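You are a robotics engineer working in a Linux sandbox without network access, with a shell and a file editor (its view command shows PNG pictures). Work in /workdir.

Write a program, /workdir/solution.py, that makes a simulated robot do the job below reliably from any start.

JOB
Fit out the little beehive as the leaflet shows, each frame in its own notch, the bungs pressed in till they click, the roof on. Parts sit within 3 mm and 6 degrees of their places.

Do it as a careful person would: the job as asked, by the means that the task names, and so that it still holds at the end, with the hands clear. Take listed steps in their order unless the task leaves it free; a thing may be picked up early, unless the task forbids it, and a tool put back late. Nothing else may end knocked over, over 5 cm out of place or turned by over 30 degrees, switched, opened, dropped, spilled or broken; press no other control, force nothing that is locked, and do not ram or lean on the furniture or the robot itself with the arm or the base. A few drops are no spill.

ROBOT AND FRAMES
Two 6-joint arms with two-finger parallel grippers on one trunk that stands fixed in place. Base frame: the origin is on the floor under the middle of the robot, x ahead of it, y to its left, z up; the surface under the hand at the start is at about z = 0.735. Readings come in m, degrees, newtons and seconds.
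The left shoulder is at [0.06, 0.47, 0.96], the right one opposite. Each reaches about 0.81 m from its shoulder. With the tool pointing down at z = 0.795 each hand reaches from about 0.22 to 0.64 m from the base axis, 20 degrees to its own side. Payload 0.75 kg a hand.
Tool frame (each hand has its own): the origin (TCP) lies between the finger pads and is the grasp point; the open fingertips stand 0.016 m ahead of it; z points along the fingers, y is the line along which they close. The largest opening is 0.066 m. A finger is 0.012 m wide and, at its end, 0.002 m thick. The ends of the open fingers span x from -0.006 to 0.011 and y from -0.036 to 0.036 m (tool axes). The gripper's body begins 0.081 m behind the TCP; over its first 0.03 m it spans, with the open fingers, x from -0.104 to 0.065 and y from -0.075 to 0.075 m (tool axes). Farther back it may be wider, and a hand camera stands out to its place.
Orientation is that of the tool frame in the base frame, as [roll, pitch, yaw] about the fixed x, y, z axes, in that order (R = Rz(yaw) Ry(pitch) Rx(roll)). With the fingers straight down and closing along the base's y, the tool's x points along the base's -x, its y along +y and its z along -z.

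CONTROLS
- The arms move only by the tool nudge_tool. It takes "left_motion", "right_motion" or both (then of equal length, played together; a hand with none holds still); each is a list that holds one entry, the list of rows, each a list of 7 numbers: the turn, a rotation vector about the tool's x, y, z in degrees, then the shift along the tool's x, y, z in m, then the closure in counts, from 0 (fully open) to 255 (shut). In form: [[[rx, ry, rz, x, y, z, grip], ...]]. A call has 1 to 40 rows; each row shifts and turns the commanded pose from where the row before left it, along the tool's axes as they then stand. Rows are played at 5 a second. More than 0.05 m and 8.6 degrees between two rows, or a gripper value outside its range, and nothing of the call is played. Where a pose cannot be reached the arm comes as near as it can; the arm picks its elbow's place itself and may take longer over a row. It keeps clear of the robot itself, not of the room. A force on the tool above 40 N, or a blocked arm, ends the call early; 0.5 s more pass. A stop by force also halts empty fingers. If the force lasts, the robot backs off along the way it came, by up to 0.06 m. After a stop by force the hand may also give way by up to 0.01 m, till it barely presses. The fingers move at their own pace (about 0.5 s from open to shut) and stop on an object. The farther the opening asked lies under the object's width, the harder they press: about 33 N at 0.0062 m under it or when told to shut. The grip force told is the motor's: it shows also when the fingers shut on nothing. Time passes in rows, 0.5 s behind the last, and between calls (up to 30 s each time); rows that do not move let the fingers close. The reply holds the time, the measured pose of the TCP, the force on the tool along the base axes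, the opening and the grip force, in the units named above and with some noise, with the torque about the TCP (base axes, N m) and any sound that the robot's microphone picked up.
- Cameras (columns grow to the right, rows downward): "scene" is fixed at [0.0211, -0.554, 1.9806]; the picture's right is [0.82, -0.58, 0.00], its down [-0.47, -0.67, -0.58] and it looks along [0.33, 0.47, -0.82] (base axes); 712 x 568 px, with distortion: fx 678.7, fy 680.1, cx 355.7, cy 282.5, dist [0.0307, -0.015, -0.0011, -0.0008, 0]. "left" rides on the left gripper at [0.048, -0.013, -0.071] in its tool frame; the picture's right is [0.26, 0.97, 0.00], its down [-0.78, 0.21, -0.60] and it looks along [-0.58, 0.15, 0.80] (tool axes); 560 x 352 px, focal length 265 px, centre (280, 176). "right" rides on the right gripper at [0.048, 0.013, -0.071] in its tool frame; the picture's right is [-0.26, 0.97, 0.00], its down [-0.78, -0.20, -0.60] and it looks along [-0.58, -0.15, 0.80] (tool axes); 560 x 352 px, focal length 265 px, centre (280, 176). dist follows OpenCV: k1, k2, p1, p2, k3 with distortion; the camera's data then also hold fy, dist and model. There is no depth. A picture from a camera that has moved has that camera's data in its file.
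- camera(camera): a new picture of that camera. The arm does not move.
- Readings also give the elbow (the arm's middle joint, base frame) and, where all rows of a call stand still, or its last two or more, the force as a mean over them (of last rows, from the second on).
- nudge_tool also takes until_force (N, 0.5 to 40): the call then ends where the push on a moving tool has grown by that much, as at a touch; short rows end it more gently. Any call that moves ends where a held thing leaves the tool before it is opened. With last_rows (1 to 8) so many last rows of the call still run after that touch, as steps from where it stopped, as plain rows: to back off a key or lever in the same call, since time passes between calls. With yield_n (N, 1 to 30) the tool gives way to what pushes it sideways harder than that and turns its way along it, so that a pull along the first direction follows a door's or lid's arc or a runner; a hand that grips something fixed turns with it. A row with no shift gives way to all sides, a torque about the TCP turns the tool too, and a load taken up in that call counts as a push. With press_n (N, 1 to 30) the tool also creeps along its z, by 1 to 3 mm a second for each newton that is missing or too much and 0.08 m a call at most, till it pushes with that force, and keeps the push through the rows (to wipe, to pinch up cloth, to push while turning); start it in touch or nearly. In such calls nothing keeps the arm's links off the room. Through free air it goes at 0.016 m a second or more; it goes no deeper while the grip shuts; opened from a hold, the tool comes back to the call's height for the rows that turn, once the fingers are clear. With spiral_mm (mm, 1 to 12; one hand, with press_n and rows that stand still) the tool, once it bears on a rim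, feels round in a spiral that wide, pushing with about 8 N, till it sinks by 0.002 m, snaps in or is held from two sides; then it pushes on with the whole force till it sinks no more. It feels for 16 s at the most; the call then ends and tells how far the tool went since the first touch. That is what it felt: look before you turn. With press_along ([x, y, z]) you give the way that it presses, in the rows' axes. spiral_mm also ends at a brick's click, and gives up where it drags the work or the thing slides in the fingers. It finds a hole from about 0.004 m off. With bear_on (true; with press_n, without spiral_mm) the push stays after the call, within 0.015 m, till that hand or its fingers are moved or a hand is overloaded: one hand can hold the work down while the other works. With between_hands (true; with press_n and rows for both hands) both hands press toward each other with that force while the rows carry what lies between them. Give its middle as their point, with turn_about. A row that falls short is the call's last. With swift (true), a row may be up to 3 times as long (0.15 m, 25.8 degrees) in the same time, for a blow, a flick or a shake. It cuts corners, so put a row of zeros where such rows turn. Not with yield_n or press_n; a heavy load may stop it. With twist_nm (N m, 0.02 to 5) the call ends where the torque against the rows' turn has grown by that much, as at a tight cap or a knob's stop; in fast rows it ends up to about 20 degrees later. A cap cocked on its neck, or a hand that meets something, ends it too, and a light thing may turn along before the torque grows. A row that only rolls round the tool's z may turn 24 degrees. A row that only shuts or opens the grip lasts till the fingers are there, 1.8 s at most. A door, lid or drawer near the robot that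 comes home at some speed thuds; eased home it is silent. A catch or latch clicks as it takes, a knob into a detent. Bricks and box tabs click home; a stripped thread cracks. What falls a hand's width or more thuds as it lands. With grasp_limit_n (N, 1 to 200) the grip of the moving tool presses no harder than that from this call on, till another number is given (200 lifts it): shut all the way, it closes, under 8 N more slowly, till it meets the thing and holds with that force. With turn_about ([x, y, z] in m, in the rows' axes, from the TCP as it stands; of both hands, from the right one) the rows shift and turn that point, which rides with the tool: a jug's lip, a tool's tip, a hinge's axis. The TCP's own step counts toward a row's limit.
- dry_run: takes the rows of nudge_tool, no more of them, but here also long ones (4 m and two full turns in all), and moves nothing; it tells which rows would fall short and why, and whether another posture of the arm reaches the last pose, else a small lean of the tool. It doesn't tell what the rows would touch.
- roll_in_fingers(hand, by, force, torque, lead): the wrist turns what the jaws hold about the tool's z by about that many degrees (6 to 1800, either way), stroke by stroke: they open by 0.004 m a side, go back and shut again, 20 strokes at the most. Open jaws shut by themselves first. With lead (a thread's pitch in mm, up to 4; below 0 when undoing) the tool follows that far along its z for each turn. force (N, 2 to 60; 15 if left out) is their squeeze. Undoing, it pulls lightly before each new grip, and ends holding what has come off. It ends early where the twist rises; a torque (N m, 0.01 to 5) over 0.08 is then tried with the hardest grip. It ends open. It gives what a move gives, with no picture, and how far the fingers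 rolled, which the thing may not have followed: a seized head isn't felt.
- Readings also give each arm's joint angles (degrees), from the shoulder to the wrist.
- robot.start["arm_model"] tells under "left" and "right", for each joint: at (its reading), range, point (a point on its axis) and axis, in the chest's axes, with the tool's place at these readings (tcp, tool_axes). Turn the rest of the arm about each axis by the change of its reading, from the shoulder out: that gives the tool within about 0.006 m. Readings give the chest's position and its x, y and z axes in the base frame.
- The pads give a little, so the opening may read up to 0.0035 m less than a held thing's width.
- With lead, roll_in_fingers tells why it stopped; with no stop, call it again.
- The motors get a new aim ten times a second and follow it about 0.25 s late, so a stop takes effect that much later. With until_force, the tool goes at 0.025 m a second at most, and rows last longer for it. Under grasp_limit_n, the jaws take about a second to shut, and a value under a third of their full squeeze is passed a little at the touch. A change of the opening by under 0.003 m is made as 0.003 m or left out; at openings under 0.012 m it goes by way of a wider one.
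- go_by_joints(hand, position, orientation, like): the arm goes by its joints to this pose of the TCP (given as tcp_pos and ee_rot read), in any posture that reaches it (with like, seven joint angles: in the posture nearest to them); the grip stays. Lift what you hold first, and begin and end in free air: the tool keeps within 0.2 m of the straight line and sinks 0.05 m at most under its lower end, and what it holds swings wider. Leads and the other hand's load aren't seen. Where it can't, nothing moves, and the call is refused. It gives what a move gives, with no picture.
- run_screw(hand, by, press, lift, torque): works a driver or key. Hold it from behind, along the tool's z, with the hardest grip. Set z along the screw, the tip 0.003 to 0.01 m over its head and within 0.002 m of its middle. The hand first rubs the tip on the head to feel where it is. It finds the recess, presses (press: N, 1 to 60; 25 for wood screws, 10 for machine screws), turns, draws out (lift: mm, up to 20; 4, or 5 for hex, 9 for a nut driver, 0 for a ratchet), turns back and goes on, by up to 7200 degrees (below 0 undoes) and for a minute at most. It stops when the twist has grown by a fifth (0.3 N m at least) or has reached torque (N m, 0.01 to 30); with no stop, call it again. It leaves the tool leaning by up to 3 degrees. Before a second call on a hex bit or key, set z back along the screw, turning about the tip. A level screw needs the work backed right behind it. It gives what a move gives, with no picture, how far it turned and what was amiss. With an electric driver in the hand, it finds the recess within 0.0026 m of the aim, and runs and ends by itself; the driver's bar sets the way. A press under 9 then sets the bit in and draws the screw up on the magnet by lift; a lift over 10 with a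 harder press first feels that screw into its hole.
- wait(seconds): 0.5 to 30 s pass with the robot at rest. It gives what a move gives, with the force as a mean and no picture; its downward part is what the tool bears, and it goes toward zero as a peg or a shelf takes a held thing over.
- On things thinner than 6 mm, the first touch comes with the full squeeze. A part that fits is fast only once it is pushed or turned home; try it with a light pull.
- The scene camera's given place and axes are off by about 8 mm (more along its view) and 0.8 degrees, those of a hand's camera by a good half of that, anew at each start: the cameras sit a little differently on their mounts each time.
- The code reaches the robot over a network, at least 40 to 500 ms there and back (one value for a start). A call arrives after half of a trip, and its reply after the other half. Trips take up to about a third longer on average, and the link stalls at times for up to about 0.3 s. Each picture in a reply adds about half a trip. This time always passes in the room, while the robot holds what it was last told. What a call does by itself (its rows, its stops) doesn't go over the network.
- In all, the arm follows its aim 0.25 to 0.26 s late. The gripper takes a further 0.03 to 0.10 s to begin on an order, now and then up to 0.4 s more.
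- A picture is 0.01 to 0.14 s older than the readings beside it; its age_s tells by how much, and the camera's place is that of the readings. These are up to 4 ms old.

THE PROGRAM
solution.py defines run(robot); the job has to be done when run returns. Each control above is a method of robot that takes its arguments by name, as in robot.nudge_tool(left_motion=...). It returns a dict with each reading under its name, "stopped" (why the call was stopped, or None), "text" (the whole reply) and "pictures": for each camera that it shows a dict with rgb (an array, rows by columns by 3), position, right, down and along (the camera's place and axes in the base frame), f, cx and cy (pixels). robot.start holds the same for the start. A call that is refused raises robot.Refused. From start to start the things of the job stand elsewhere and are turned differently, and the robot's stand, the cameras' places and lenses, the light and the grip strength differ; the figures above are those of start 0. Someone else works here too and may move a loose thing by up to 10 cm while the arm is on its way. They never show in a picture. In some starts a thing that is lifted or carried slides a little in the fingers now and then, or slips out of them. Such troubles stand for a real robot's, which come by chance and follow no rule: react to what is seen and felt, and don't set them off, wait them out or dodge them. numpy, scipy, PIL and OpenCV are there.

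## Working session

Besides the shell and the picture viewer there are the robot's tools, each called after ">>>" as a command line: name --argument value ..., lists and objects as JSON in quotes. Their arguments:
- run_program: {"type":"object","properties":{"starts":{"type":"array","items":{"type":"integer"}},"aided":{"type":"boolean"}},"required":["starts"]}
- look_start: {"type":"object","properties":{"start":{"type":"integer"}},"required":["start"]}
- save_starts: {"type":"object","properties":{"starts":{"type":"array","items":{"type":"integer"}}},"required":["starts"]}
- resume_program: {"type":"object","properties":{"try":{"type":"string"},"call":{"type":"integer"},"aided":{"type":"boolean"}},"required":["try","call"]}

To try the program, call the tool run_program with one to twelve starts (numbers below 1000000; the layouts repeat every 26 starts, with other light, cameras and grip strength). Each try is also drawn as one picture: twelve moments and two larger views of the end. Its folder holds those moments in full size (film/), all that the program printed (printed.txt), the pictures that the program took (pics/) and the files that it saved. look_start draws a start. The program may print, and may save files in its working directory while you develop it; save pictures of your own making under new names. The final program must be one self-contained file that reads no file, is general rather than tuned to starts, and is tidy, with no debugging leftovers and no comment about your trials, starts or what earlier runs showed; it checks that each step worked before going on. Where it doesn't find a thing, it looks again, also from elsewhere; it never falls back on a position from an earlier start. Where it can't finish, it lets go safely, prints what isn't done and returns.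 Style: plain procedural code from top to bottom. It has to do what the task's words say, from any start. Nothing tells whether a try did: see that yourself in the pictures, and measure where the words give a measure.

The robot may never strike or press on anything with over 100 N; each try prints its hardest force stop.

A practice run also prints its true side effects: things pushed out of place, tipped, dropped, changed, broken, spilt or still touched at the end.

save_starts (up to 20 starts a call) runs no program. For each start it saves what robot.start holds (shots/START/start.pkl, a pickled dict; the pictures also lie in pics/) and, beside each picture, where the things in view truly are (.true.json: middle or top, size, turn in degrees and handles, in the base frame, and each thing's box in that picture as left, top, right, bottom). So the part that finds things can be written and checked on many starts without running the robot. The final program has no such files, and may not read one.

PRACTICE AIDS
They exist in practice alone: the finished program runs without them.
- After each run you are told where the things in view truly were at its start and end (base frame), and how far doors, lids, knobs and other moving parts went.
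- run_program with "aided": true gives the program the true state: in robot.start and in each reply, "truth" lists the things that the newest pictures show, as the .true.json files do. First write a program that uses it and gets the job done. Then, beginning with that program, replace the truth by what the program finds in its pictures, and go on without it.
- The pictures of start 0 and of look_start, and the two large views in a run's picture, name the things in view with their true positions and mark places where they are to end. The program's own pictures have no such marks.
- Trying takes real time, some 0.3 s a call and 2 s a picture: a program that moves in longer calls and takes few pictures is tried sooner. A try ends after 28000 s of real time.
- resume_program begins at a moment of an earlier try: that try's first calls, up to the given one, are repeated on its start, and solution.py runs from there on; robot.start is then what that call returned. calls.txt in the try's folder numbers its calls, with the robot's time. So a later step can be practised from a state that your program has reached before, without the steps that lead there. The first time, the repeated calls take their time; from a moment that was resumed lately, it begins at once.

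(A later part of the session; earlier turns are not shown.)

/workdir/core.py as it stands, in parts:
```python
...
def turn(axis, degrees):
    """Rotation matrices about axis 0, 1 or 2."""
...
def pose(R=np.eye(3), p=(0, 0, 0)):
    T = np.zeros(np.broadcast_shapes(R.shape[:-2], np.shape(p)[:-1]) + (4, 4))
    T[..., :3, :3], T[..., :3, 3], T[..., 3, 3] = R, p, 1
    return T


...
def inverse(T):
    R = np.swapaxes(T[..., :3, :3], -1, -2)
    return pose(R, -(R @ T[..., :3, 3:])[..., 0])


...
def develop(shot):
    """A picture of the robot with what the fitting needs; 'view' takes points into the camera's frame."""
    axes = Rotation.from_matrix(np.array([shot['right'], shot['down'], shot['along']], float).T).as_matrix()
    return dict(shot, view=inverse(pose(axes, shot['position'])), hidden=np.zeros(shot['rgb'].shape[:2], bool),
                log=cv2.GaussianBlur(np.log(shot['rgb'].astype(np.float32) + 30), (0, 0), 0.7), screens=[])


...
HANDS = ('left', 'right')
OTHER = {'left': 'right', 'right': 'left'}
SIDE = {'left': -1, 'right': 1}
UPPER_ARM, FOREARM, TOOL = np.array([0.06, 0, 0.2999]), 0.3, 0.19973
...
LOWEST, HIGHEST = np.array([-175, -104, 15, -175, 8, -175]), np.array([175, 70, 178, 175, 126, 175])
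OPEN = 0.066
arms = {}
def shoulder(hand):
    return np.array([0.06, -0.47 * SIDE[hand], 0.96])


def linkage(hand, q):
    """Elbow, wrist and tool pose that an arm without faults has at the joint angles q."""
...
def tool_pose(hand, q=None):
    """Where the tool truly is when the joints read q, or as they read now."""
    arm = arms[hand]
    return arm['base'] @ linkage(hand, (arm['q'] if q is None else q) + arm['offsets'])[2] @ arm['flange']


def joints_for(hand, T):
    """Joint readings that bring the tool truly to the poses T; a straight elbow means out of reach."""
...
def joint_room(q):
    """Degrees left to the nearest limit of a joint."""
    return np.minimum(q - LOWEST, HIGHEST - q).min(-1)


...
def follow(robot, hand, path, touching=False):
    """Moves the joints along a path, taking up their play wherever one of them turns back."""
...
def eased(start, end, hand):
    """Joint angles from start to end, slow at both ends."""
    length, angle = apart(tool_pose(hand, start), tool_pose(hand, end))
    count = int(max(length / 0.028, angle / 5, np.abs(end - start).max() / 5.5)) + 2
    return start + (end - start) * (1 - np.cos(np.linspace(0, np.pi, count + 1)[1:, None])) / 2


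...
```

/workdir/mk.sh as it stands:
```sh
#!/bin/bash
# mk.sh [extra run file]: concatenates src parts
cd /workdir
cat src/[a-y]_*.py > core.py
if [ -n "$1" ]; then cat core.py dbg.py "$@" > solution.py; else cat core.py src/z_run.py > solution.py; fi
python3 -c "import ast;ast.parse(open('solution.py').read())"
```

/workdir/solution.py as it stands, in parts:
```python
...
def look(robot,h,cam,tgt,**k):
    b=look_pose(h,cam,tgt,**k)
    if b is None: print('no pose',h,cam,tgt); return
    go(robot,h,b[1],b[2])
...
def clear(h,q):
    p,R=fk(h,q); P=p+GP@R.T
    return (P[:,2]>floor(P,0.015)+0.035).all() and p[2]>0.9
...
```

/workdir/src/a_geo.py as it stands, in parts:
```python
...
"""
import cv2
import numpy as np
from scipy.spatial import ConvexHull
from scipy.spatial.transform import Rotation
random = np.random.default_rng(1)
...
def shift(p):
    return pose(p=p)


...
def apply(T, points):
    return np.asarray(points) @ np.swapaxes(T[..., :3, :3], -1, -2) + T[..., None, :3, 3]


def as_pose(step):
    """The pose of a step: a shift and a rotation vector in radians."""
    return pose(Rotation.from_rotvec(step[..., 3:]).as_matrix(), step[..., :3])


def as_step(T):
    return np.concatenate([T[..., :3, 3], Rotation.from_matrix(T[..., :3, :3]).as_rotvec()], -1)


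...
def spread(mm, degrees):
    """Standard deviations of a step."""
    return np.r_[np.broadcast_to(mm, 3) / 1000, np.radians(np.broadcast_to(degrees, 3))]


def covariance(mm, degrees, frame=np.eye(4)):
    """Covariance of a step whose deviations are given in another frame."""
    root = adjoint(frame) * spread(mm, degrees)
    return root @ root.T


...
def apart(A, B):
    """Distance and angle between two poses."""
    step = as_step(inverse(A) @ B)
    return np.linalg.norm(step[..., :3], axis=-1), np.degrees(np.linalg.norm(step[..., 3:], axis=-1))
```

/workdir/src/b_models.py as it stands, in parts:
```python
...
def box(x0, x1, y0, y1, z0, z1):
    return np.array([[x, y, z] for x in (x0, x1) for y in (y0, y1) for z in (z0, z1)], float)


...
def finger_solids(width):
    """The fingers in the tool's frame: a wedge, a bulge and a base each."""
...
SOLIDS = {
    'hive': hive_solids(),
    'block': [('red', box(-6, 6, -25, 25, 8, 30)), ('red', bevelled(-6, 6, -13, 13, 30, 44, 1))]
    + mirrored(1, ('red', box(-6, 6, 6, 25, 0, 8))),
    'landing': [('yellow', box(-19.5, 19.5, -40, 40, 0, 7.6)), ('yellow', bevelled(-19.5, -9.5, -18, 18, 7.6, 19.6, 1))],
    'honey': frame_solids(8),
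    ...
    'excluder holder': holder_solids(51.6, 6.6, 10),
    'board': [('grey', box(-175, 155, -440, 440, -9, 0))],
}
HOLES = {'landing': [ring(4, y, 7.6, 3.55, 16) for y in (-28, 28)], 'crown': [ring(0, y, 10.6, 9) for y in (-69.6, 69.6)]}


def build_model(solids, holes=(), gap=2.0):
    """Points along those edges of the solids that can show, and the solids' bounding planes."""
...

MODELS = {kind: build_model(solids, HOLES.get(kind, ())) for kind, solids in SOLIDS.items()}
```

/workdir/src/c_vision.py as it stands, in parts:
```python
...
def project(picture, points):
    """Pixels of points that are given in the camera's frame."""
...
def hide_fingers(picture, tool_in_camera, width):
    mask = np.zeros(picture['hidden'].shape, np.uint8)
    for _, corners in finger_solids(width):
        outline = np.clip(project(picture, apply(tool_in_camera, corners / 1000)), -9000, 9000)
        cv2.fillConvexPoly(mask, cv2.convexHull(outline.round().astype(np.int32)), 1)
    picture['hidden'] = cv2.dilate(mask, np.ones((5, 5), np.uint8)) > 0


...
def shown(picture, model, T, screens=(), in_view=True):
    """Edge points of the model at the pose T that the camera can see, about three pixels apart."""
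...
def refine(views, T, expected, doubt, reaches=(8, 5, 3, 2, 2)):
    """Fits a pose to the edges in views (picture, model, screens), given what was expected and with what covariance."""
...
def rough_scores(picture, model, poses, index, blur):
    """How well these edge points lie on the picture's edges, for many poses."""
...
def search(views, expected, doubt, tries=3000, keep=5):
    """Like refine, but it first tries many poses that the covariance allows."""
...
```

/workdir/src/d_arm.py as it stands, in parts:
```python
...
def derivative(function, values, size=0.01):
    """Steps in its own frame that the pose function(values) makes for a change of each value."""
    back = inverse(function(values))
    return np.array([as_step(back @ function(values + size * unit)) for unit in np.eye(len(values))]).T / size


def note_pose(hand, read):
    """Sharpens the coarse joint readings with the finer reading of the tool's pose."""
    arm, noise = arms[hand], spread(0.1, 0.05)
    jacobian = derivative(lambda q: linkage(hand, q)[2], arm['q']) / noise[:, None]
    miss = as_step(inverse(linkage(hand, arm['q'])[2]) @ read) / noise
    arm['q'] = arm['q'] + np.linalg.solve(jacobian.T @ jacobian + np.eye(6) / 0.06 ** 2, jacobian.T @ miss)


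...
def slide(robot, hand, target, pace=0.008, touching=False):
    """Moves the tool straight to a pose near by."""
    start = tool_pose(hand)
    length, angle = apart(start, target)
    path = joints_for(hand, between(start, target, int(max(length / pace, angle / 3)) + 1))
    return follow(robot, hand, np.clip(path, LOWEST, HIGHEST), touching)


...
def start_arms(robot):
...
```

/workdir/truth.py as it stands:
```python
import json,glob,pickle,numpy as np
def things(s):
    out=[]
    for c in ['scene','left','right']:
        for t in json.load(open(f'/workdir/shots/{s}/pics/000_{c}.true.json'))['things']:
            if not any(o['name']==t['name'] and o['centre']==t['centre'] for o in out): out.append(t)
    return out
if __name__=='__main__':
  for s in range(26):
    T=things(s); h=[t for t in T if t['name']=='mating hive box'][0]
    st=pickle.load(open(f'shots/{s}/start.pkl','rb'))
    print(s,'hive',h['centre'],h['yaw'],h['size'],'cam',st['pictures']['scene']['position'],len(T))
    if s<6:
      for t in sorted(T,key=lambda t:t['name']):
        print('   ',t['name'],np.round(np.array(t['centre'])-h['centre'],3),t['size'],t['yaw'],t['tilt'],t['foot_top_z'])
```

View /workdir/v/a.png

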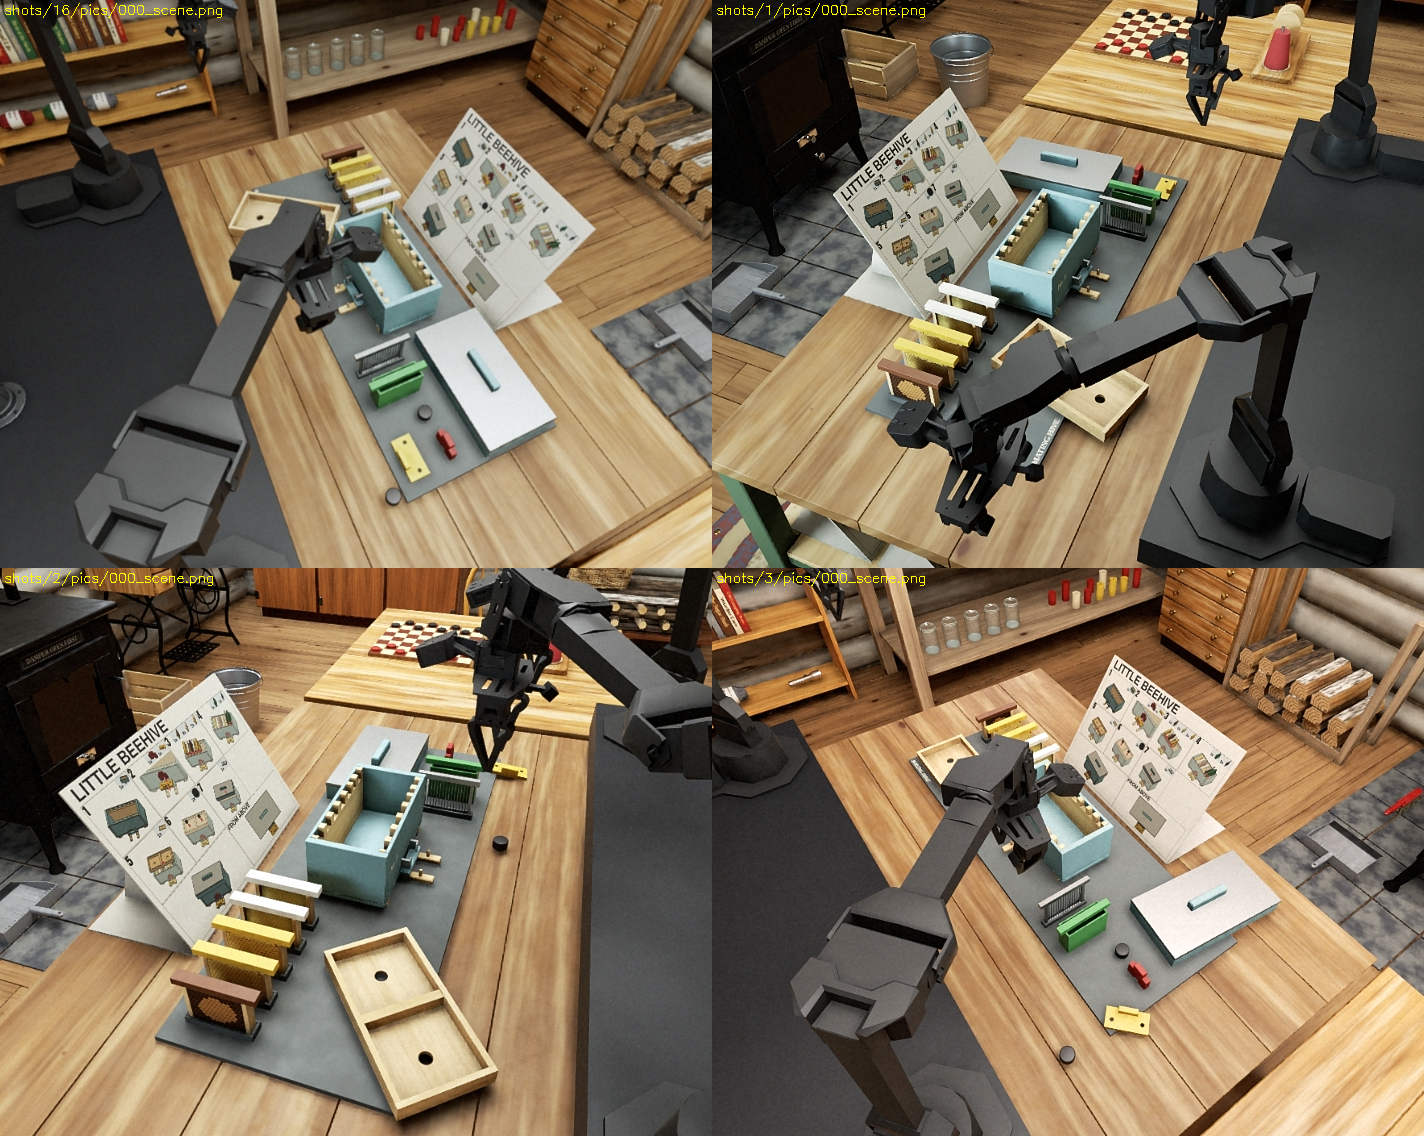

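```bash
cd /workdir; ./mk.sh dbg.py; cat > t16.py <<'E'
from core import *
import pickle
def ray(s,u):
    p=develop(pickle.load(open(f'shots/{s}/start.pkl','rb'))['pictures']['scene']); C=inverse(p['view'])
    n=cv2.undistortPoints(np.array([[u]],float)+0.5,np.array([[p['f'],0,p['cx']],[0,p['fy'],p['cy']],[0,0,1]]),np.array(p['dist']))[0,0]
    d=C[:3,:3]@np.r_[n,1]; return C[:3,3],d/np.linalg.norm(d)
def tri(obs,hy=None):
    A=0;b=0
    for s,u in obs:
        c,d=ray(s,u); c=c-(Y*hy[s] if hy else 0); M=np.eye(3)-np.outer(d,d); A=A+M; b=b+M@c
    return np.linalg.solve(A,b).round(3)
print(tri([(16,(157,149)),(1,(425,537)),(3,(70,138))]))
print(tri([(1,(586,120)),(2,(592,137))]))
hy={16:.015,1:.065,2:-.002,3:-.035}
print('leaf top left',tri([(16,(471,108)),(1,(121,191)),(2,(57,226)),(3,(404,87))],hy))
print('leaf top right',tri([(16,(594,228)),(1,(237,88)),(2,(216,105)),(3,(533,177))],hy))
print('leaf bottom left',tri([(16,(405,210)),(2,(183,380)),(3,(352,178))],hy))
print('leaf bottom right',tri([(16,(498,329)),(2,(299,238)),(3,(456,295))],hy))
E
python3 t16.py
```

```text
[0.17  0.614 0.859]
[ 0.18  -0.644  0.811]
leaf top left [0.892 0.231 0.982]
leaf top right [ 0.888 -0.194  0.986]
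leaf bottom left [0.756 0.259 0.711]
leaf bottom right [ 0.749 -0.189  0.696]
```

```bash
cd /workdir; python3 -c "
import pickle
st=pickle.load(open('shots/0/start.pkl','rb'))
for j in st['arm_model']['left']['joints'] if 'joints' in st['arm_model']['left'] else st['arm_model']['left'].items(): print(j)
print(st['pictures']['left']['position'],st['pictures']['left']['right'])
"; cat > t17.py <<'E'
from core import *
np.set_printoptions(precision=1,suppress=True,linewidth=200)
for h in HANDS: arms[h]=dict(base=np.eye(4),offsets=np.zeros(6),flange=np.eye(4))
DOWN=np.diag([-1.,1,-1])
for y in (0.51,0.47,0.46,0.45,0.41,0.3,0.2,0.1):
  for tilt in (20,35,50):
    R=turn(1,-tilt)@DOWN@turn(2,180)
    print(y,tilt,joints_for('left',pose(R,[0.633,y,0.825])))
E
python3 t17.py
```

```text
('at', [51.7, 16.1, 0.01, 70.75, 0.01, 94.0, 51.65])
('range', [[-175.0, 175.0], [-104.0, 70.0], [0.0, 0.0], [2.0, 178.0], [-175.0, 175.0], [-105.0, 126.0], [-175.0, 175.0]])
('point', [[0.06, 0.47, -0.048], [0.06, 0.47, 0.0], [0.06, 0.47, 0.0], [0.147, 0.3598, 0.2717], [0.2708, 0.2031, 0.2827], [0.3327, 0.1247, 0.2882], [0.3317, 0.126, 0.1835]])
('axis', [[0.0, 0.0, -1.0], [0.7848, 0.6198, 0.0], [0.0, 0.0, 0.0], [0.7848, 0.6198, 0.0], [-0.6189, 0.7836, -0.0549], [0.7848, 0.6198, -0.0002], [0.0094, -0.0115, 0.9999]])
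('slides', [False, False, False, False, False, False, False])
('tcp', [0.3309, 0.1271, 0.0885])
('tool_axes', [[-1.0, 0.0, 0.0086], [0.0001, 0.9999, 0.0115], [-0.0086, 0.0115, -0.9999]])
[0.2834 0.1126 1.1191] [-0.2557  0.9666  0.0134]
0.51 20 [ -4.5  40.3  77.    2.3  42.8 174.1]
0.51 35 [ -5.   35.2  92.2   9.3  18.  167.1]
0.51 50 [ -5.4  34.3 103.  149.8   8.3  26.4]
0.47 20 [   0.    40.    77.6    0.    42.5 -180. ]
0.47 35 [   0.    34.9   92.7    0.    17.4 -180. ]
0.47 50 [   0.    34.1  103.5 -180.     7.6    0. ]
0.46 20 [   1.1   40.    77.5   -0.6   42.5 -178.5]
0.46 35 [   1.2   34.9   92.7   -2.4   17.4 -176.7]
0.46 50 [   1.4   34.1  103.5 -172.1    7.6   -6.9]
0.45 20 [   2.3   40.    77.4   -1.1   42.6 -177. ]
0.45 35 [   2.5   35.    92.6   -4.8   17.5 -173.4]
0.45 50 [   2.7   34.1  103.4 -164.4    7.8  -13.7]
0.41 20 [   6.8   40.6   76.3   -3.4   43.2 -171.2]
0.41 35 [   7.5   35.5   91.6  -13.5   18.7 -161.1]
0.41 50 [   8.1   34.6  102.4 -137.     9.1  -37.4]
0.3 20 [  18.6   45.4   67.2   -8.4   48.7 -156.9]
0.3 35 [  20.3   39.7   83.4  -26.9   26.1 -138.6]
0.3 50 [ 22.   38.4  94.5 -92.5  16.7 -72.8]
0.2 20 [  28.1   55.2   48.2  -10.8   59.3 -147.7]
0.2 35 [  30.5   47.5   68.2  -29.    36.9 -130.3]
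0.2 50 [ 32.7  45.3  80.3 -70.5  26.1 -89.1]
0.1 20 [  36.2   73.9   11.3  -11.9   78.7 -143.1]
0.1 35 [  38.9   62.8   37.7  -26.5   53.9 -130.2]
0.1 50 [  41.4   57.1   56.3  -54.5   38.5 -102.9]
```

```bash
cd /workdir
python3 - <<'E'
import re
s=open('src/b_models.py').read()
s=s.replace("""    'board': [('grey', box(-175, 155, -440, 440, -9, 0))],
""","""    'board': [('grey', box(-175, 155, -440, 440, -9, 0))],
    'table': [('wood', box(-2000, 2000, -2000, 2000, -500, -9))],
    'stand': [('black', box(-500, 180, -650, 650, 0, 840))],
    'leaflet': [('paper', box(0, 150, -235, 235, 0, 305))],
    'clutter': [('any', box(-400, 300, -700, 700, 0, 95))],
""")
s=s.replace("""MODELS = {kind: build_model(solids, HOLES.get(kind, ())) for kind, solids in SOLIDS.items()}
""","""def surface_points(solids, gap):
    \"\"\"The solids' corners, and points on their faces about gap apart.\"\"\"
    points = []
    for _, corners in solids:
        triangles = corners[ConvexHull(corners).simplices]
        count = int(2 * np.ptp(corners, axis=0).max() / gap) + 1
        shares = np.array([(i, j, count - i - j) for i in range(count + 1) for j in range(count + 1 - i)]) / count
        dense = np.vstack([corners, *(shares @ triangles)])
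        points += [corners[::len(corners) // 12 + 1], dense[np.unique(np.round(dense / gap), axis=0, return_index=True)[1]]]
    return np.unique(np.vstack(points), axis=0) / 1000


MODELS = {kind: build_model(solids, HOLES.get(kind, ()), 2.0 if kind not in ('table', 'stand', 'clutter') else 200)
          for kind, solids in SOLIDS.items()}
""")
open('src/b_models.py','w').write(s)
E
cat > src/e_space.py <<'E'
# ---------------------------------------------------------------- keeping clear of the room

things = {}
FINGER_POINTS = np.vstack([surface_points(finger_solids(0)[:1], 7), surface_points(finger_solids(0)[1:3], 16)])
BODY_POINTS = surface_points([('rail', box(-27, 30, -75, 75, -111, -81)), ('motor', box(-30, 30, -25, 25, -215, -111)),
                              ('bracket', box(-65, -30, -14, 14, -135, -112)), ('camera', box(30, 65, -25, 25, -90, -62)),
                              ('block', apply(pose(turn(1, 25), [-82.5, 0, -104.6]), box(-22, 22, -22, 22, -30, 0)))], 22)


class Trouble(Exception):
    """A step that did not work out."""


def put_thing(name, kind, T):
    things[name] = dict(things.get(name, {}), kind=kind, pose=T)


def model_of(name):
    return MODELS[things[name]['kind']]


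def standing(*but):
    """The things whose place is known and that no hand holds."""
    held = [arm['held'] for arm in arms.values()]
    return [name for name, thing in things.items() if thing['pose'] is not None and name not in held and name not in but]


def hand_points(width):
    """Points on the hand, and the room to leave around each."""
    finger = FINGER_POINTS + Y * width / 2
    points = np.vstack([finger, finger * [1, -1, 1], BODY_POINTS])
    return points, np.clip(-0.06 * points[:, 2], 0, 0.005)


def distance_to(model, points, far):
    """How far points in the model's frame lie outside its solids, up to far."""
    boxes = model['boxes']
    distance = np.maximum(boxes[:, 0].min(0) - points, points - boxes[:, 1].max(0)).max(-1)
    near = distance < far
    distance[near] = np.maximum(boxes[:, 0] - points[near][:, None], points[near][:, None] - boxes[:, 1]).max(-1).min(-1)
    return np.minimum(distance, far)


def room_around(points, pad, but=()):
    """For sets of points (sets, points, 3): the least distance of each set to the standing things."""
    room = np.full(len(points), 0.05)
    low, high = points.min(1), points.max(1)
    for name in standing(*but):
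        model, T = model_of(name), things[name]['pose']
        corners = apply(T, box(*np.c_[model['boxes'][:, 0].min(0), model['boxes'][:, 1].max(0)].ravel()))
        near = np.maximum(corners.min(0) - high, low - corners.max(0)).max(1) < 0.05 + np.max(pad)
        if near.any():
            distance = distance_to(model, apply(inverse(T), points[near]), 0.05 + np.max(pad)) - pad
            room[near] = np.minimum(room[near], distance.min(1))
    return room


def arm_points(hand, q, width=None, load=None):
    """Points on the forearm, the hand and what it carries (kind, pose in the tool), with the room to leave around each."""
    arm = arms[hand]
    points, pad = hand_points(arm['grip'] if width is None else width)
    if load is None and arm['held']:
        load = things[arm['held']]['kind'], things[arm['held']]['in tool']
    if load:
        carried = apply(load[1], MODELS[load[0]]['points'][::5])
        points, pad = np.vstack([points, carried]), np.r_[pad, np.zeros(len(carried))]
    elbow, wrist, _ = linkage(hand, q + arm['offsets'])
    forearm = elbow[:, None] + np.linspace(0, 1, 8)[:, None] * (wrist - elbow)[:, None]
    return np.concatenate([apply(tool_pose(hand, q), points), forearm], 1), np.r_[pad, np.full(8, 0.045)]


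def clearance(hand, q, width=None, load=None, but=()):
    """The least distance to the room and to the other arm, for each of many sets of joint angles."""
    points, pad = arm_points(hand, q, width, load)
    other, other_pad = arm_points(OTHER[hand], arms[OTHER[hand]]['q'][None])
    gap = KDTree(other[0]).query(points[:, ::-3], distance_upper_bound=0.15)
    gap = gap[0] - np.r_[other_pad, 0][gap[1]] - pad[::-3] - 0.03
    return np.minimum(room_around(points, pad, but), gap.min(1))


def raised(hand, q, height):
    """Joint angles with the hand so much higher, and drawn in as far as that takes."""
    T = shift(Z * height) @ tool_pose(hand, q)
    out = T[:3, 3] - TOOL * T[:3, 2] - shoulder(hand)
    T[:2, 3] += out[:2] * min(0, np.sqrt(max(0.58 ** 2 - out[2] ** 2, 0.01)) / np.hypot(*out[:2]) - 1)
    higher = joints_for(hand, T)
    if joint_room(higher) < 0 or np.abs(higher - q)[3:].max() > 60:
        higher[3:] = q[3:]
    return np.clip(higher, LOWEST, HIGHEST)


def way_is_clear(hand, stations, margin):
    q = np.vstack([stations[0], *(eased(a, b, hand) for a, b in zip(stations, stations[1:]))])
    q = np.vstack([np.stack([q[:-1], (q[:-1] + q[1:]) / 2], 1).reshape(-1, 6), q[-1]])
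    gone = np.r_[0, np.cumsum(np.linalg.norm(np.diff(tool_pose(hand, q)[:, :3, 3], axis=0), axis=1))]
    room = clearance(hand, q)
    needed = np.minimum(np.minimum(room[0] + 0.1 * gone, room[-1] + 0.1 * (gone[-1] - gone)), margin)
    return (room > needed - 0.002).all()


def travel(robot, hand, goal):
    """Takes the arm to these joint angles through free air."""
    start = arms[hand]['q']
    heights = sorted(itertools.product((0, 0.04, 0.09, 0.15, 0.22), repeat=2), key=sum)
    ways = [[start, *(raised(hand, q, up) for q, up in zip((start, goal), ups) if up), goal] for ups in heights]
    for _ in range(60):
        first, last = (raised(hand, q, random.uniform(0.02, 0.2)) for q in (start, goal))
        middle = (first + last) / 2 + random.normal(size=6) * [12, 10, 15, 25, 20, 25] - [0, 15, -10, 0, 0, 0]
        ways.append([start, first, np.clip(middle, LOWEST, HIGHEST), last, goal])
    way = next((way for margin in (0.025, 0.008) for way in ways if way_is_clear(hand, way, margin)), None)
    if way is None:
        raise Trouble('the %s arm finds no free way' % hand)
    if not follow(robot, hand, np.vstack([eased(a, b, hand) for a, b in zip(way, way[1:])])):
        raise Trouble('the %s arm was stopped on its way' % hand)


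def park(robot, hand):
    resting = np.array([-60, -25, 112, 0, 90, 0])
    if np.abs(arms[hand]['q'] - resting).max() > 5:
        travel(robot, hand, resting)


E
sed -i 's/^import cv2$/import itertools\n\nimport cv2/; s/^from scipy.spatial import ConvexHull$/from scipy.spatial import ConvexHull, KDTree/' src/a_geo.py
./mk.sh dbg.py; time python3 -c "
from core import *
print(len(FINGER_POINTS),len(BODY_POINTS))
for h in HANDS: arms[h]=dict(base=np.eye(4),offsets=np.zeros(6),flange=np.eye(4))
print(tool_pose('left',np.array([-60, -25, 112, 0, 90, 0])).round(2),tool_pose('right',np.array([-60, -25, 112, 0, 90, 0])).round(2))
print(BODY_POINTS[BODY_POINTS[:,2]>-0.111].min(0), apply(pose(turn(1, 25), [-82.5, 0, -104.6]), box(-22, 22, -22, 22, -30, 0)).round())
"
```

```text
218 149
[[-0.5  -0.87  0.03  0.18]
 [-0.86  0.5   0.05  0.68]
 [-0.05  0.   -1.    1.07]
 [ 0.    0.    0.    1.  ]] [[-0.5   0.87  0.03  0.18]
 [ 0.86  0.5  -0.05 -0.68]
 [-0.05  0.   -1.    1.07]
 [ 0.    0.    0.    1.  ]]
[-0.10243877 -0.075      -0.111     ] [[-115.  -22. -122.]
 [-102.  -22.  -95.]
 [-115.   22. -122.]
 [-102.   22.  -95.]
 [ -75.  -22. -141.]
 [ -63.  -22. -114.]
 [ -75.   22. -141.]
 [ -63.   22. -114.]]
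real	0m0.617s
user	0m0.806s
sys	0m0.172s
```

```bash
cd /workdir; cat > src/f_look.py <<'E'
# ---------------------------------------------------------------- looking, and calibrating on the hive

BOARD_TOP, BOARD_THICKNESS = 0.744, 0.009
FAULTS = np.r_[1, 1, 1, 3, 2, 3, spread(12, 0.8), spread(1.5, 0.3)]
scene = {}


def photograph(robot, camera):
    picture = develop(robot.camera(camera=camera)['pictures'][camera])
    if camera in arms:
        arm = arms[camera]
        note_pose(camera, inverse(arm['given_camera'] @ picture['view']))
        picture.update(q=arm['q'], width=arm['width'])
        place_picture(picture, camera)
    else:
        picture['view'] = scene.get('view', picture['view'])
    return picture


def place_picture(picture, hand):
    picture['view'] = inverse(tool_pose(hand, picture['q']) @ arms[hand]['camera'])
    hide_fingers(picture, inverse(arms[hand]['camera']), picture['width'])


def screens(*but):
    """What may stand in the way of a look."""
    held = [(model_of(arm['held']), tool_pose(hand) @ things[arm['held']]['in tool'])
            for hand, arm in arms.items() if arm['held'] not in (None, *but)]
    return held + [(model_of(name), things[name]['pose']) for name in standing('table', 'board', 'stand', 'clutter', *but)]


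def viewpoints(hand, target, distances, elevations, count=2500):
    """Joint angles from which the hand's camera looks past the fingers at the target."""
    azimuth, roll = random.uniform(-180, 180, (2, count))
    sight = turn(2, azimuth) @ turn(1, 90 + random.uniform(*elevations, count)) @ turn(2, roll)
    camera = pose(sight @ turn(0, -17), target - sight[:, :, 2] * random.uniform(*distances, (count, 1)))
    q = joints_for(hand, camera @ inverse(arms[hand]['camera']))
    return q[(joint_room(q) > 8) & (np.abs(q[:, 3]) < 110)]


def sets_level(T, height):
    return pose(turn(2, np.degrees(np.arctan2(T[1, 0] - T[0, 1], T[0, 0] + T[1, 1]))), [T[0, 3], T[1, 3], height])


def find_hive(robot):
    """Finds the hive in the scene camera's picture. From here on, all places are reckoned from it."""
    for _ in range(3):
        picture = photograph(robot, 'scene')
        x, y, yaw = (v.ravel() for v in np.meshgrid(np.arange(0.4, 0.7, 0.007), np.arange(-0.3, 0.3, 0.007), np.arange(-16, 17, 4)))
        poses = pose(turn(2, yaw), np.c_[x, y, np.full(len(x), BOARD_TOP)])
        scores = rough_scores(picture, MODELS['hive'], poses, shown(picture, MODELS['hive'], poses[len(poses) // 2]), 2)
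        fits = []
        for start in poses[np.argsort(-scores)[:12]]:
            doubt = covariance([10, 10, 1], [0.2, 0.2, 3]) + covariance(8, 0.6, inverse(picture['view'] @ start))
            fits.append((refine([(picture, MODELS['hive'], ())], start, start, doubt, (5, 4, 3, 2, 2)), start, doubt))
        fit, start, doubt = max(fits, key=lambda one: one[0]['score'])
        if fit['score'] > 0.4:
            break
    else:
        raise Trouble('the hive was not found')
    views = [(picture, MODELS['hive'], ()), (picture, MODELS['board'], [(MODELS['hive'], fit['pose'])])]
    seen = refine(views, fit['pose'], start, doubt, (5, 4, 3, 2, 2))['pose']
    hive = sets_level(seen, BOARD_TOP)
    scene['view'] = picture['view'] = picture['view'] @ seen @ inverse(hive)
    for name in ('hive', 'board', 'table', 'clutter'):
        put_thing(name, name, hive)
    put_thing('leaflet', 'leaflet', hive @ pose(turn(1, 32), [0.17, 0, -BOARD_THICKNESS]))
    return picture


def calibrate_camera(hand, pictures):
    """Finds the camera's true place on the hand from the outlines of the fingers."""
    views, given = [], arms[hand]['given_camera']
    for picture in pictures:
        model = build_model(finger_solids(picture['width']), gap=0.5)
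        tips = (model['stuff'] == 'wedge') & (model['points'][:, 2] > -0.036)
        model.update({key: value[tips] for key, value in model.items() if len(value) == len(tips)}, smooth=tips[tips])
        views.append((dict(picture, view=np.eye(4), hidden=np.zeros_like(picture['hidden'])), model, ()))
    fit = search(views, inverse(given), covariance(3.5, 0.3, given), 6000, 8)
    arms[hand]['camera'] = inverse(fit['pose'])
    return fit['score'] > 0.6


def hive_in_camera(hand, q, faults):
    """Gives the arm these faults, in units of their usual size; returns where its camera would see the hive."""
    arm, values = arms[hand], faults * FAULTS
    arm.update(offsets=values[:6], base=shift(shoulder(hand)) @ as_pose(values[6:12]) @ shift(-shoulder(hand)),
               flange=as_pose(values[12:]))
    return inverse(tool_pose(hand, q) @ arm['camera']) @ things['hive']['pose']


def fit_faults(hand, sightings):
    """The arm's faults that explain the sightings of the hive best, their covariance, and each sighting's misfit."""
    faults = np.zeros(len(FAULTS))
    for round_ in range(7):
        information, pull, misfits = np.eye(len(faults)), -faults, []
        for q, seen, doubt in sightings:
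            jacobian = derivative(lambda values: hive_in_camera(hand, q, values), faults)
            miss, weight = as_step(inverse(hive_in_camera(hand, q, faults)) @ seen), np.linalg.inv(doubt)
            misfits.append(miss @ weight @ miss)
            weight = weight / (1 + misfits[-1] / 20 * (round_ > 2))
            information, pull = information + jacobian.T @ weight @ jacobian, pull + jacobian.T @ weight @ miss
        faults = faults + np.linalg.solve(information, pull)
    return faults, np.linalg.inv(information), np.array(misfits)


def telling_views(hand, count):
    """Views of the hive that together tell most about the arm's faults, in a handy order."""
    candidates = viewpoints(hand, apply(things['hive']['pose'], [[-0.02, 0, 0.08]])[0], (0.2, 0.3), (35, 80))
    candidates = candidates[clearance(hand, candidates, OPEN) > 0.04][:60]
    rows = [derivative(lambda values: hive_in_camera(hand, q, values), np.zeros(len(FAULTS))) / spread(0.4, 0.15)[:, None]
            for q in candidates]
    hive_in_camera(hand, arms[hand]['q'], np.zeros(len(FAULTS)))
    information, chosen = np.eye(len(FAULTS)), []
    for _ in range(count):
        chosen.append(np.argmax([np.linalg.slogdet(information + row.T @ row)[1] for row in rows]))
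        information = information + rows[chosen[-1]].T @ rows[chosen[-1]]
    return sorted(candidates[chosen], key=lambda q: q[5])


def calibrate_arm(robot, hand):
    """Looks at the hive from several sides and works out how the arm and its camera differ from their readings."""
    pictures = []
    for count in (6, 4, 4):
        for q, width in zip(telling_views(hand, count), (OPEN, 0.045, 0.025, 0.035, 0.055, OPEN)):
            arms[hand]['grip'] = width
            travel(robot, hand, q)
            pictures.append(photograph(robot, hand))
        arms[hand]['grip'] = OPEN
        if not calibrate_camera(hand, pictures):
            continue
        sightings, (faults, doubt, misfits) = [], fit_faults(hand, [])
        for picture in pictures + pictures[:2]:
            jacobian = derivative(lambda values: hive_in_camera(hand, picture['q'], values), faults)
            noise = covariance(0.2, 0.04, inverse(hive_in_camera(hand, picture['q'], faults)))
            place_picture(picture, hand)
            if not any(q is picture['q'] for q, _, _ in sightings):
                fit = search([(picture, MODELS['hive'], ())], things['hive']['pose'], jacobian @ doubt @ jacobian.T + 25 * noise, 8000)
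                note('sighting', hand, fit)
                if fit['score'] > 0.55:
                    sightings.append((picture['q'], picture['view'] @ fit['pose'], fit['doubt'] + noise))
                    faults, doubt, misfits = fit_faults(hand, sightings)
        hive_in_camera(hand, arms[hand]['q'], faults)
        note('faults', hand, faults, misfits)
        if (misfits < 30).sum() >= 5:
            return
    raise Trouble('the %s arm could not be calibrated' % hand)


E
cat > dbg.py <<'E'
# ---- debugging aids (not in the final program)
import pickle, time, os
np.set_printoptions(precision=2, suppress=True, linewidth=220)
LOG = []
def short(v):
    if isinstance(v, dict) and 'score' in v: return 'score %.2f n %d strain %.1f at %s' % (v['score'], v['count'], v['strain'], short(v['pose']))
    if isinstance(v, np.ndarray) and v.shape == (4, 4): return str(np.r_[v[:3, 3] * 1000, Rotation.from_matrix(v[:3, :3]).as_euler('xyz', degrees=True)].round(1))
    if isinstance(v, float): return '%.4g' % v
    return str(v)
CLOCK = {'t': 0, 'calls': 0}
def note(*a): print('[%d %.0fs]' % (CLOCK['calls'], CLOCK['t']), *map(short, a))
def draw(picture, items, scale=2, flip=True):
    im = cv2.resize((255 * (picture['rgb'][..., ::-1] / 255.) ** 0.75).astype(np.uint8), None, fx=scale, fy=scale, interpolation=cv2.INTER_CUBIC)
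    for k, (M, T) in enumerate(items):
        i = shown(picture, M, T, [it for m, it in enumerate(items) if m != k])
        for u in (project(picture, apply(picture['view'] @ T, M['points'][i])) + 0.5) * scale - 0.5:
            cv2.circle(im, (int(u[0] * 16), int(u[1] * 16)), 9, (255, 0, 255), -1, cv2.LINE_AA, 4)
    return im[::-1, ::-1].copy() if flip and 'q' in picture else im
E
./mk.sh dbg.py; cat > t18.py <<'E'
from solution import *
from truth import things as truth
class Fake:
    def __init__(s,n): s.start=pickle.load(open(f'shots/{n}/start.pkl','rb'))
    def camera(s,camera): return s.start
import solution
old=solution.refine; best=[]
def rf(*a,**k):
    f=old(*a,**k); best.append(f['score']); return f
solution.refine=rf
for s in range(26):
    things.clear(); scene.clear(); best.clear(); t=time.time()
    h=[t for t in truth(s) if t['name']=='mating hive box'][0]
    try: p=find_hive(Fake(s)); print(s,short(things['hive']['pose']),(things['hive']['pose'][:2,3]-h['centre'][:2]-[0.029,0])*1000,np.sort(best[:12])[::-2],round(time.time()-t,1))
    except Trouble as e: print(s,e,max(best))
E
python3 t18.py
```

```text
0 [572.1  82.  744.    0.    0.   -0.5] [ 21.06 -31.99] [0.52 0.52 0.52 0.51 0.39 0.33] 0.8
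1 [551.   71.6 744.    0.    0.    0.3] [-3.97  6.57] [0.75 0.75 0.75 0.55 0.52 0.47] 0.6
2 [540.3 -10.1 744.    0.    0.   -0.5] [ 1.3  -8.14] [0.78 0.77 0.58 0.56 0.54 0.49] 0.7
3 [547.8 -20.  744.    0.    0.    0.2] [-7.19 14.97] [0.5  0.46 0.4  0.39 0.36 0.34] 0.6
4 the hive was not found 0.3822707032277247
5 [540.5   8.1 744.    0.    0.   -0.1] [-14.47  -6.94] [0.66 0.65 0.65 0.65 0.46 0.4 ] 0.6
6 [544.3   1.  744.    0.    0.   -0.3] [-10.73 -13.98] [0.67 0.66 0.66 0.65 0.65 0.47] 0.5
7 [550.9 -17.7 744.    0.    0.   -0. ] [-4.07 17.3 ] [0.71 0.7  0.7  0.68 0.52 0.46] 0.6
8 [567.9  46.8 744.    0.    0.   -0.5] [12.94 31.83] [0.58 0.53 0.48 0.46 0.45 0.43] 0.5
9 [558.2 -14.8 744.    0.    0.   -0.3] [ 12.24 -20.8 ] [0.75 0.75 0.56 0.52 0.49 0.46] 0.6
10 [564.1  21.  744.    0.    0.    0.9] [9.13 5.97] [0.7  0.69 0.69 0.69 0.48 0.48] 0.6
11 [545.4   4.7 744.    0.    0.   -0.4] [ -9.59 -10.27] [0.64 0.63 0.63 0.62 0.44 0.41] 0.6
12 the hive was not found 0.34287199196955276
13 [530.7 -75.5 744.    0.    0.   -0.9] [-11.27 -13.54] [0.77 0.76 0.76 0.76 0.64 0.51] 0.6
14 [578.2  82.4 744.    0.    0.    0.4] [23.24 17.44] [0.79 0.79 0.72 0.56 0.55 0.48] 0.7
15 [540.9  16.4 744.    0.    0.   -0.6] [ -6.12 -10.65] [0.72 0.72 0.72 0.49 0.47 0.37] 0.7
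16 [546.5  11.2 744.    0.    0.   -0.5] [-8.46 -3.76] [0.65 0.65 0.65 0.64 0.52 0.38] 0.6
17 [544.3   1.9 744.    0.    0.   -0.1] [-10.73 -13.07] [0.74 0.73 0.73 0.62 0.5  0.44] 0.7
18 [568.9  13.7 744.    0.    0.    0.6] [13.9  -1.26] [0.77 0.77 0.52 0.51 0.45 0.43] 0.6
19 [550.1  36.2 744.    0.    0.    0.4] [-4.9  21.24] [0.75 0.75 0.74 0.74 0.57 0.47] 0.6
20 [556.1 -57.3 744.    0.    0.   -0.1] [  1.12 -22.3 ] [0.72 0.72 0.72 0.61 0.52 0.46] 0.6
21 [555.   68.8 744.    0.    0.    0.5] [0.01 3.84] [0.43 0.42 0.36 0.33 0.3  0.29] 0.6
22 the hive was not found 0.3420475623871916
23 [577.1 -99.8 744.    0.    0.   -1. ] [ 22.13 -14.84] [0.77 0.76 0.76 0.54 0.52 0.5 ] 0.6
24 [532.4  28.8 744.    0.    0.    1. ] [-22.61  13.76] [0.49 0.43 0.42 0.39 0.39 0.38] 0.5
25 the hive was not found 0.3465205242699603
```

```bash
cd /workdir; python3 - <<'E'
s=open('src/f_look.py').read()
s=s.replace("spread(12, 0.8), spread(1.5, 0.3)]","spread([18, 18, 6], 0.7), spread(1.5, 0.3)]")
s=s.replace("""        if (misfits < 30).sum() >= 5:
            return
""","""        if (misfits < 30).sum() >= 5:
            return put_thing('stand', 'stand', arms[hand]['base'])
""")
open('src/f_look.py','w').write(s)
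s=open('src/e_space.py').read()
s=s.replace("forearm = elbow[:, None] + np.linspace(0, 1, 8)[:, None] * (wrist - elbow)[:, None]","forearm = apply(arm['base'], elbow[:, None] + np.linspace(0, 1, 8)[:, None] * (wrist - elbow)[:, None])")
s=s.replace("out = T[:3, 3] - TOOL * T[:3, 2] - shoulder(hand)","out = T[:3, 3] - TOOL * T[:3, 2] - apply(arms[hand]['base'], [shoulder(hand)])[0]")
open('src/e_space.py','w').write(s)
E
cat >> dbg.py <<'E'
PICS = []
class Spy:
    def __init__(s, robot): s.robot, s.start, s.Refused = robot, robot.start, robot.Refused
    def __getattr__(s, name):
        def call(**k):
            r = getattr(s.robot, name)(**k); CLOCK['calls'] += 1; CLOCK['t'] = r.get('t', CLOCK['t']); CLOCK['last'] = r
            if r.get('truth'): CLOCK['truth'] = r['truth']
            if r.get('stopped') or 'short' in r.get('text', ''): note('STOP', r.get('stopped'), [l for l in r['text'].split('\n') if 'short' in l])
            return r
        return call
_photograph = photograph
def photograph(robot, camera):
    p = _photograph(robot, camera); p['camera'] = camera; p['call'] = CLOCK['calls']; p['truth'] = CLOCK['last'].get('truth')
    p['things'] = {k: dict(v) for k, v in things.items()}; p['arms'] = {k: dict(v) for k, v in arms.items()}; p['tag'] = CLOCK.get('tag')
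    for old in PICS[-12:-11]:
        for k in [k for k in old if isinstance(k, tuple)]: del old[k]
    PICS.append(p); return p
def dump():
    pickle.dump(dict(pics=[{k: v for k, v in p.items() if isinstance(k, str) and k not in ('log', 'hidden', 'tints')} for p in PICS], things=things, arms=arms, log=LOG), open('log.pkl', 'wb'))
def load(path):
    D = pickle.load(open(path, 'rb')); things.clear(); things.update(D['things']); arms.clear(); arms.update(D['arms'])
    for i, p in enumerate(D['pics']):
        D['pics'][i] = p = dict(develop(p), view=p['view'])
        if 'q' in p: hide_fingers(p, inverse(arms[p['camera']]['camera']), p['width'])
    return D
def restore(p):
    things.clear(); things.update({k: dict(v) for k, v in p['things'].items()}); arms.clear(); arms.update({k: dict(v) for k, v in p['arms'].items()})
E
cat > x1.py <<'E'
DOWN = np.diag([-1., 1, -1])
def run(robot):
    robot = Spy(robot)
    try:
        start_arms(robot)
        for h in HANDS: park(robot, h)
        find_hive(robot); H = things['hive']['pose']; note('hive', H)
        for h in HANDS:
            calibrate_arm(robot, h); note('camera', inverse(arms[h]['given_camera']) @ arms[h]['camera'])
            CLOCK['tag'] = 'survey'
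            spots = [(-0.14, 0.3), (0.07, 0.3), (0.07, 0.2)] if h == 'left' else [(-0.2, -0.15), (-0.2, -0.4), (-0.08, -0.38), (-0.08, -0.24), (0.09, -0.32)]
            for x, y in spots:
                q = viewpoints(h, apply(H, [[x, y, 0.02]])[0], (0.24, 0.27), (55, 75)); q = q[clearance(h, q) > 0.02]
                travel(robot, h, q[np.argmin(np.abs(q - arms[h]['q']).sum(1))]); photograph(robot, h)
            CLOCK['tag'] = 'settle'
            T = H @ pose(turn(1, -45) @ DOWN @ turn(2, 180), [0, -SIDE[h] * 0.11, 0.2])
            for k in range(4):
                G = shift(random.normal(size=3) * 0.003) @ T
                travel(robot, h, joints_for(h, shift([-0.02, 0, 0.04]) @ G))
                if k == 0:
                    p = photograph(robot, h); f = refine([(p, MODELS['hive'], ())], H, H, covariance(3, 1)); note('check', f, inverse(H) @ f['pose'])
                out = []
                for up in (0.025, 0.012, 0.005, 0.0, -0.003):
                    slide(robot, h, shift(Z * up) @ G); E = tool_pose(h)
                    out.append(np.r_[(E[:3, 3] - G[:3, 3] - Z * up) * 1000, apart(E, G)[1]]); LOG.append((h, up, arms[h]['q'], joints_for(h, shift(Z * up) @ G), arms[h]['command']))
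                note('settle', *[o.round(1) for o in out])
            park(robot, h)
    finally:
        dump()
E
./mk.sh x1.py
```

```text
(no output)
```

>>> run_program --starts '[6]' --aided true

```text
start 6: the program ran to its end; ended at 278 s after 103 calls; force stops 0; side effects: none; picture: runs/013_start6/film.png
truly, at the start (base frame, m): mating hive box middle [0.526, 0.015, 0.802], turned -90.0 degrees; honey frame middle [0.633, 0.358, 0.785], turned -90.0 degrees; foundation frame middle [0.633, 0.202, 0.785], turned -90.0 degrees; brood frame middle [0.633, 0.41, 0.785], turned -90.0 degrees; foundation frame middle [0.633, 0.254, 0.785], turned -90.0 degrees; honey frame middle [0.633, 0.306, 0.785], turned -90.0 degrees; queen excluder middle [0.455, -0.17, 0.787], turned -90.0 degrees; frame feeder middle [0.316, -0.418, 0.777], turned -28.0 degrees; landing board middle [0.457, -0.417, 0.754], turned -85.0 degrees; entrance block middle [0.35, -0.158, 0.745], turned 159.0 degrees; crown board middle [0.415, 0.335, 0.756], turned -26.0 degrees; hive roof middle [0.666, -0.373, 0.772], turned -88.0 degrees; feed hole bung middle [0.461, -0.209, 0.755], turned -62.0 degrees; feed hole bung middle [0.452, -0.306, 0.755], turned 127.0 degrees
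truly, at the end (base frame, m): mating hive box middle [0.526, 0.015, 0.802], turned -90.0 degrees; honey frame middle [0.633, 0.358, 0.785], turned -90.0 degrees; foundation frame middle [0.633, 0.202, 0.785], turned -90.0 degrees; brood frame middle [0.633, 0.41, 0.785], turned -90.0 degrees; foundation frame middle [0.633, 0.254, 0.785], turned -90.0 degrees; honey frame middle [0.633, 0.306, 0.785], turned -90.0 degrees; queen excluder middle [0.455, -0.17, 0.787], turned -90.0 degrees; frame feeder middle [0.316, -0.418, 0.777], turned -28.0 degrees; landing board middle [0.457, -0.417, 0.754], turned -85.0 degrees; entrance block middle [0.35, -0.158, 0.745], turned 159.0 degrees; crown board middle [0.415, 0.335, 0.756], turned -26.0 degrees; hive roof middle [0.666, -0.373, 0.772], turned -88.0 degrees; feed hole bung middle [0.461, -0.209, 0.755], turned -62.0 degrees; feed hole bung middle [0.452, -0.306, 0.755], turned 127.0 degrees
.4]
[17 63s] sighting left score 0.80 n 927 strain 0.3 at [543.5   1.  743.7  -0.    0.   -0.4]
[17 63s] sighting left score 0.73 n 1196 strain 0.2 at [544.    0.9 744.1   0.    0.1  -0.3]
[17 63s] sighting left score 0.75 n 1247 strain 0.7 at [544.6   1.2 744.1   0.1  -0.1  -0.3]
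[17 63s] faults left [ 0.1  -0.15 -0.02  0.09  0.14  0.45 -0.45 -0.63 -0.    0.06  0.15 -0.07  0.01 -0.04  0.58  0.23 -0.16 -0.04] [0.7  1.04 0.34 0.74 0.64 1.5 ]
[17 63s] camera [-0.8 -0.4  2.8  0.2  0.2 -0.1]
[26 95s] check score 0.81 n 1237 strain 0.0 at [544.3   1.1 744.   -0.1   0.1  -0.3] [-0.1 -0.  -0.  -0.1  0.1  0. ]
[31 103s] settle [-1.3 -1.4 -1.6  0.4] [0.8 0.9 0.6 0.2] [0.4 1.7 0.4 0.3] [0.1 0.1 0.2 0.3] [ 0.2 -0.4 -0.3  0.2]
[37 112s] settle [-1.4 -0.9  0.8  0.4] [ 0.5 -0.8  0.9  0.2] [0.7 0.4 0.1 0.3] [-0.3  0.7 -3.   0.2] [-0.3  0.7  0.9  0.1]
[43 121s] settle [-0.6 -1.1 -0.2  0.3] [2.3 0.3 0.1 0.3] [-0.   1.  -0.4  0.2] [-1.3  0.6 -2.4  0.6] [ 0.2 -0.5  0.5  0.2]
[49 130s] settle [-0.8 -1.7  0.6  0.3] [-0.6 -0.   0.2  0.4] [-0.2 -0.2 -0.3  0.6] [-0.6  0.4 -0.6  0.3] [1.8 0.1 1.1 0.2]
[65 192s] sighting right score 0.75 n 1218 strain 2.4 at [563.7  18.8 761.   -1.9  -2.8   1.7]
[65 192s] sighting right score 0.74 n 1031 strain 1.3 at [539.2   2.8 738.9  -0.4   1.    0.2]
[65 192s] sighting right score 0.68 n 1040 strain 0.4 at [545.4   0.3 744.7  -0.1  -0.1  -0.4]
[65 192s] sighting right score 0.76 n 917 strain 0.6 at [543.8   0.3 743.7  -0.2   0.   -0.1]
[65 192s] sighting right score 0.77 n 1147 strain 0.2 at [544.3   0.9 744.2  -0.   -0.   -0.2]
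[65 192s] sighting right score 0.73 n 1263 strain 0.1 at [544.5   1.  744.   -0.1  -0.   -0.3]
[65 192s] faults right [-0.84  0.22 -0.28  1.06 -0.16  0.25 -0.81 -0.77 -0.    0.2  -0.13 -0.59  0.25  0.12  0.05 -0.64 -0.23  0.03] [0.82 0.42 2.03 0.5  0.56 0.19]
[65 192s] camera [-4.5  0.8 -4.7 -0.1 -0.1  0.2]
[78 231s] check score 0.80 n 1172 strain 0.0 at [544.7   1.3 744.1  -0.   -0.   -0.3] [ 0.4  0.2  0.1 -0.  -0.  -0.1]
[83 239s] settle [-0.9  2.4 -0.   0.3] [-0.1 -1.6 -2.1  0.2] [ 0.5 -1.6 -1.9  0.7] [0.4 0.  0.2 0.3] [-0.  -0.   0.4  0.2]
[89 248s] settle [-1.   1.3 -2.6  0.5] [ 0.4 -0.2 -2.2  0.4] [ 0.3 -1.2 -0.2  0.4] [-0.1 -0.2 -0.6  0.3] [-0.1  1.6  1.2  0.3]
[95 257s] settle [-0.4  1.2 -0.9  0.2] [-0.9 -0.3 -2.   0.2] [ 0.3 -0.4 -0.3  0.3] [ 0.9 -0.5  0.9  0.2] [-0.2 -0.2  0.1  0.3]
[101 266s] settle [-0.7  1.4 -2.5  0.2] [-0.3 -1.2 -1.8  0.3] [-0.  -0.3  0.7  0.2] [ 0.2 -0.3 -1.3  0.4] [ 0.7 -1.6 -0.1  0.3]
```

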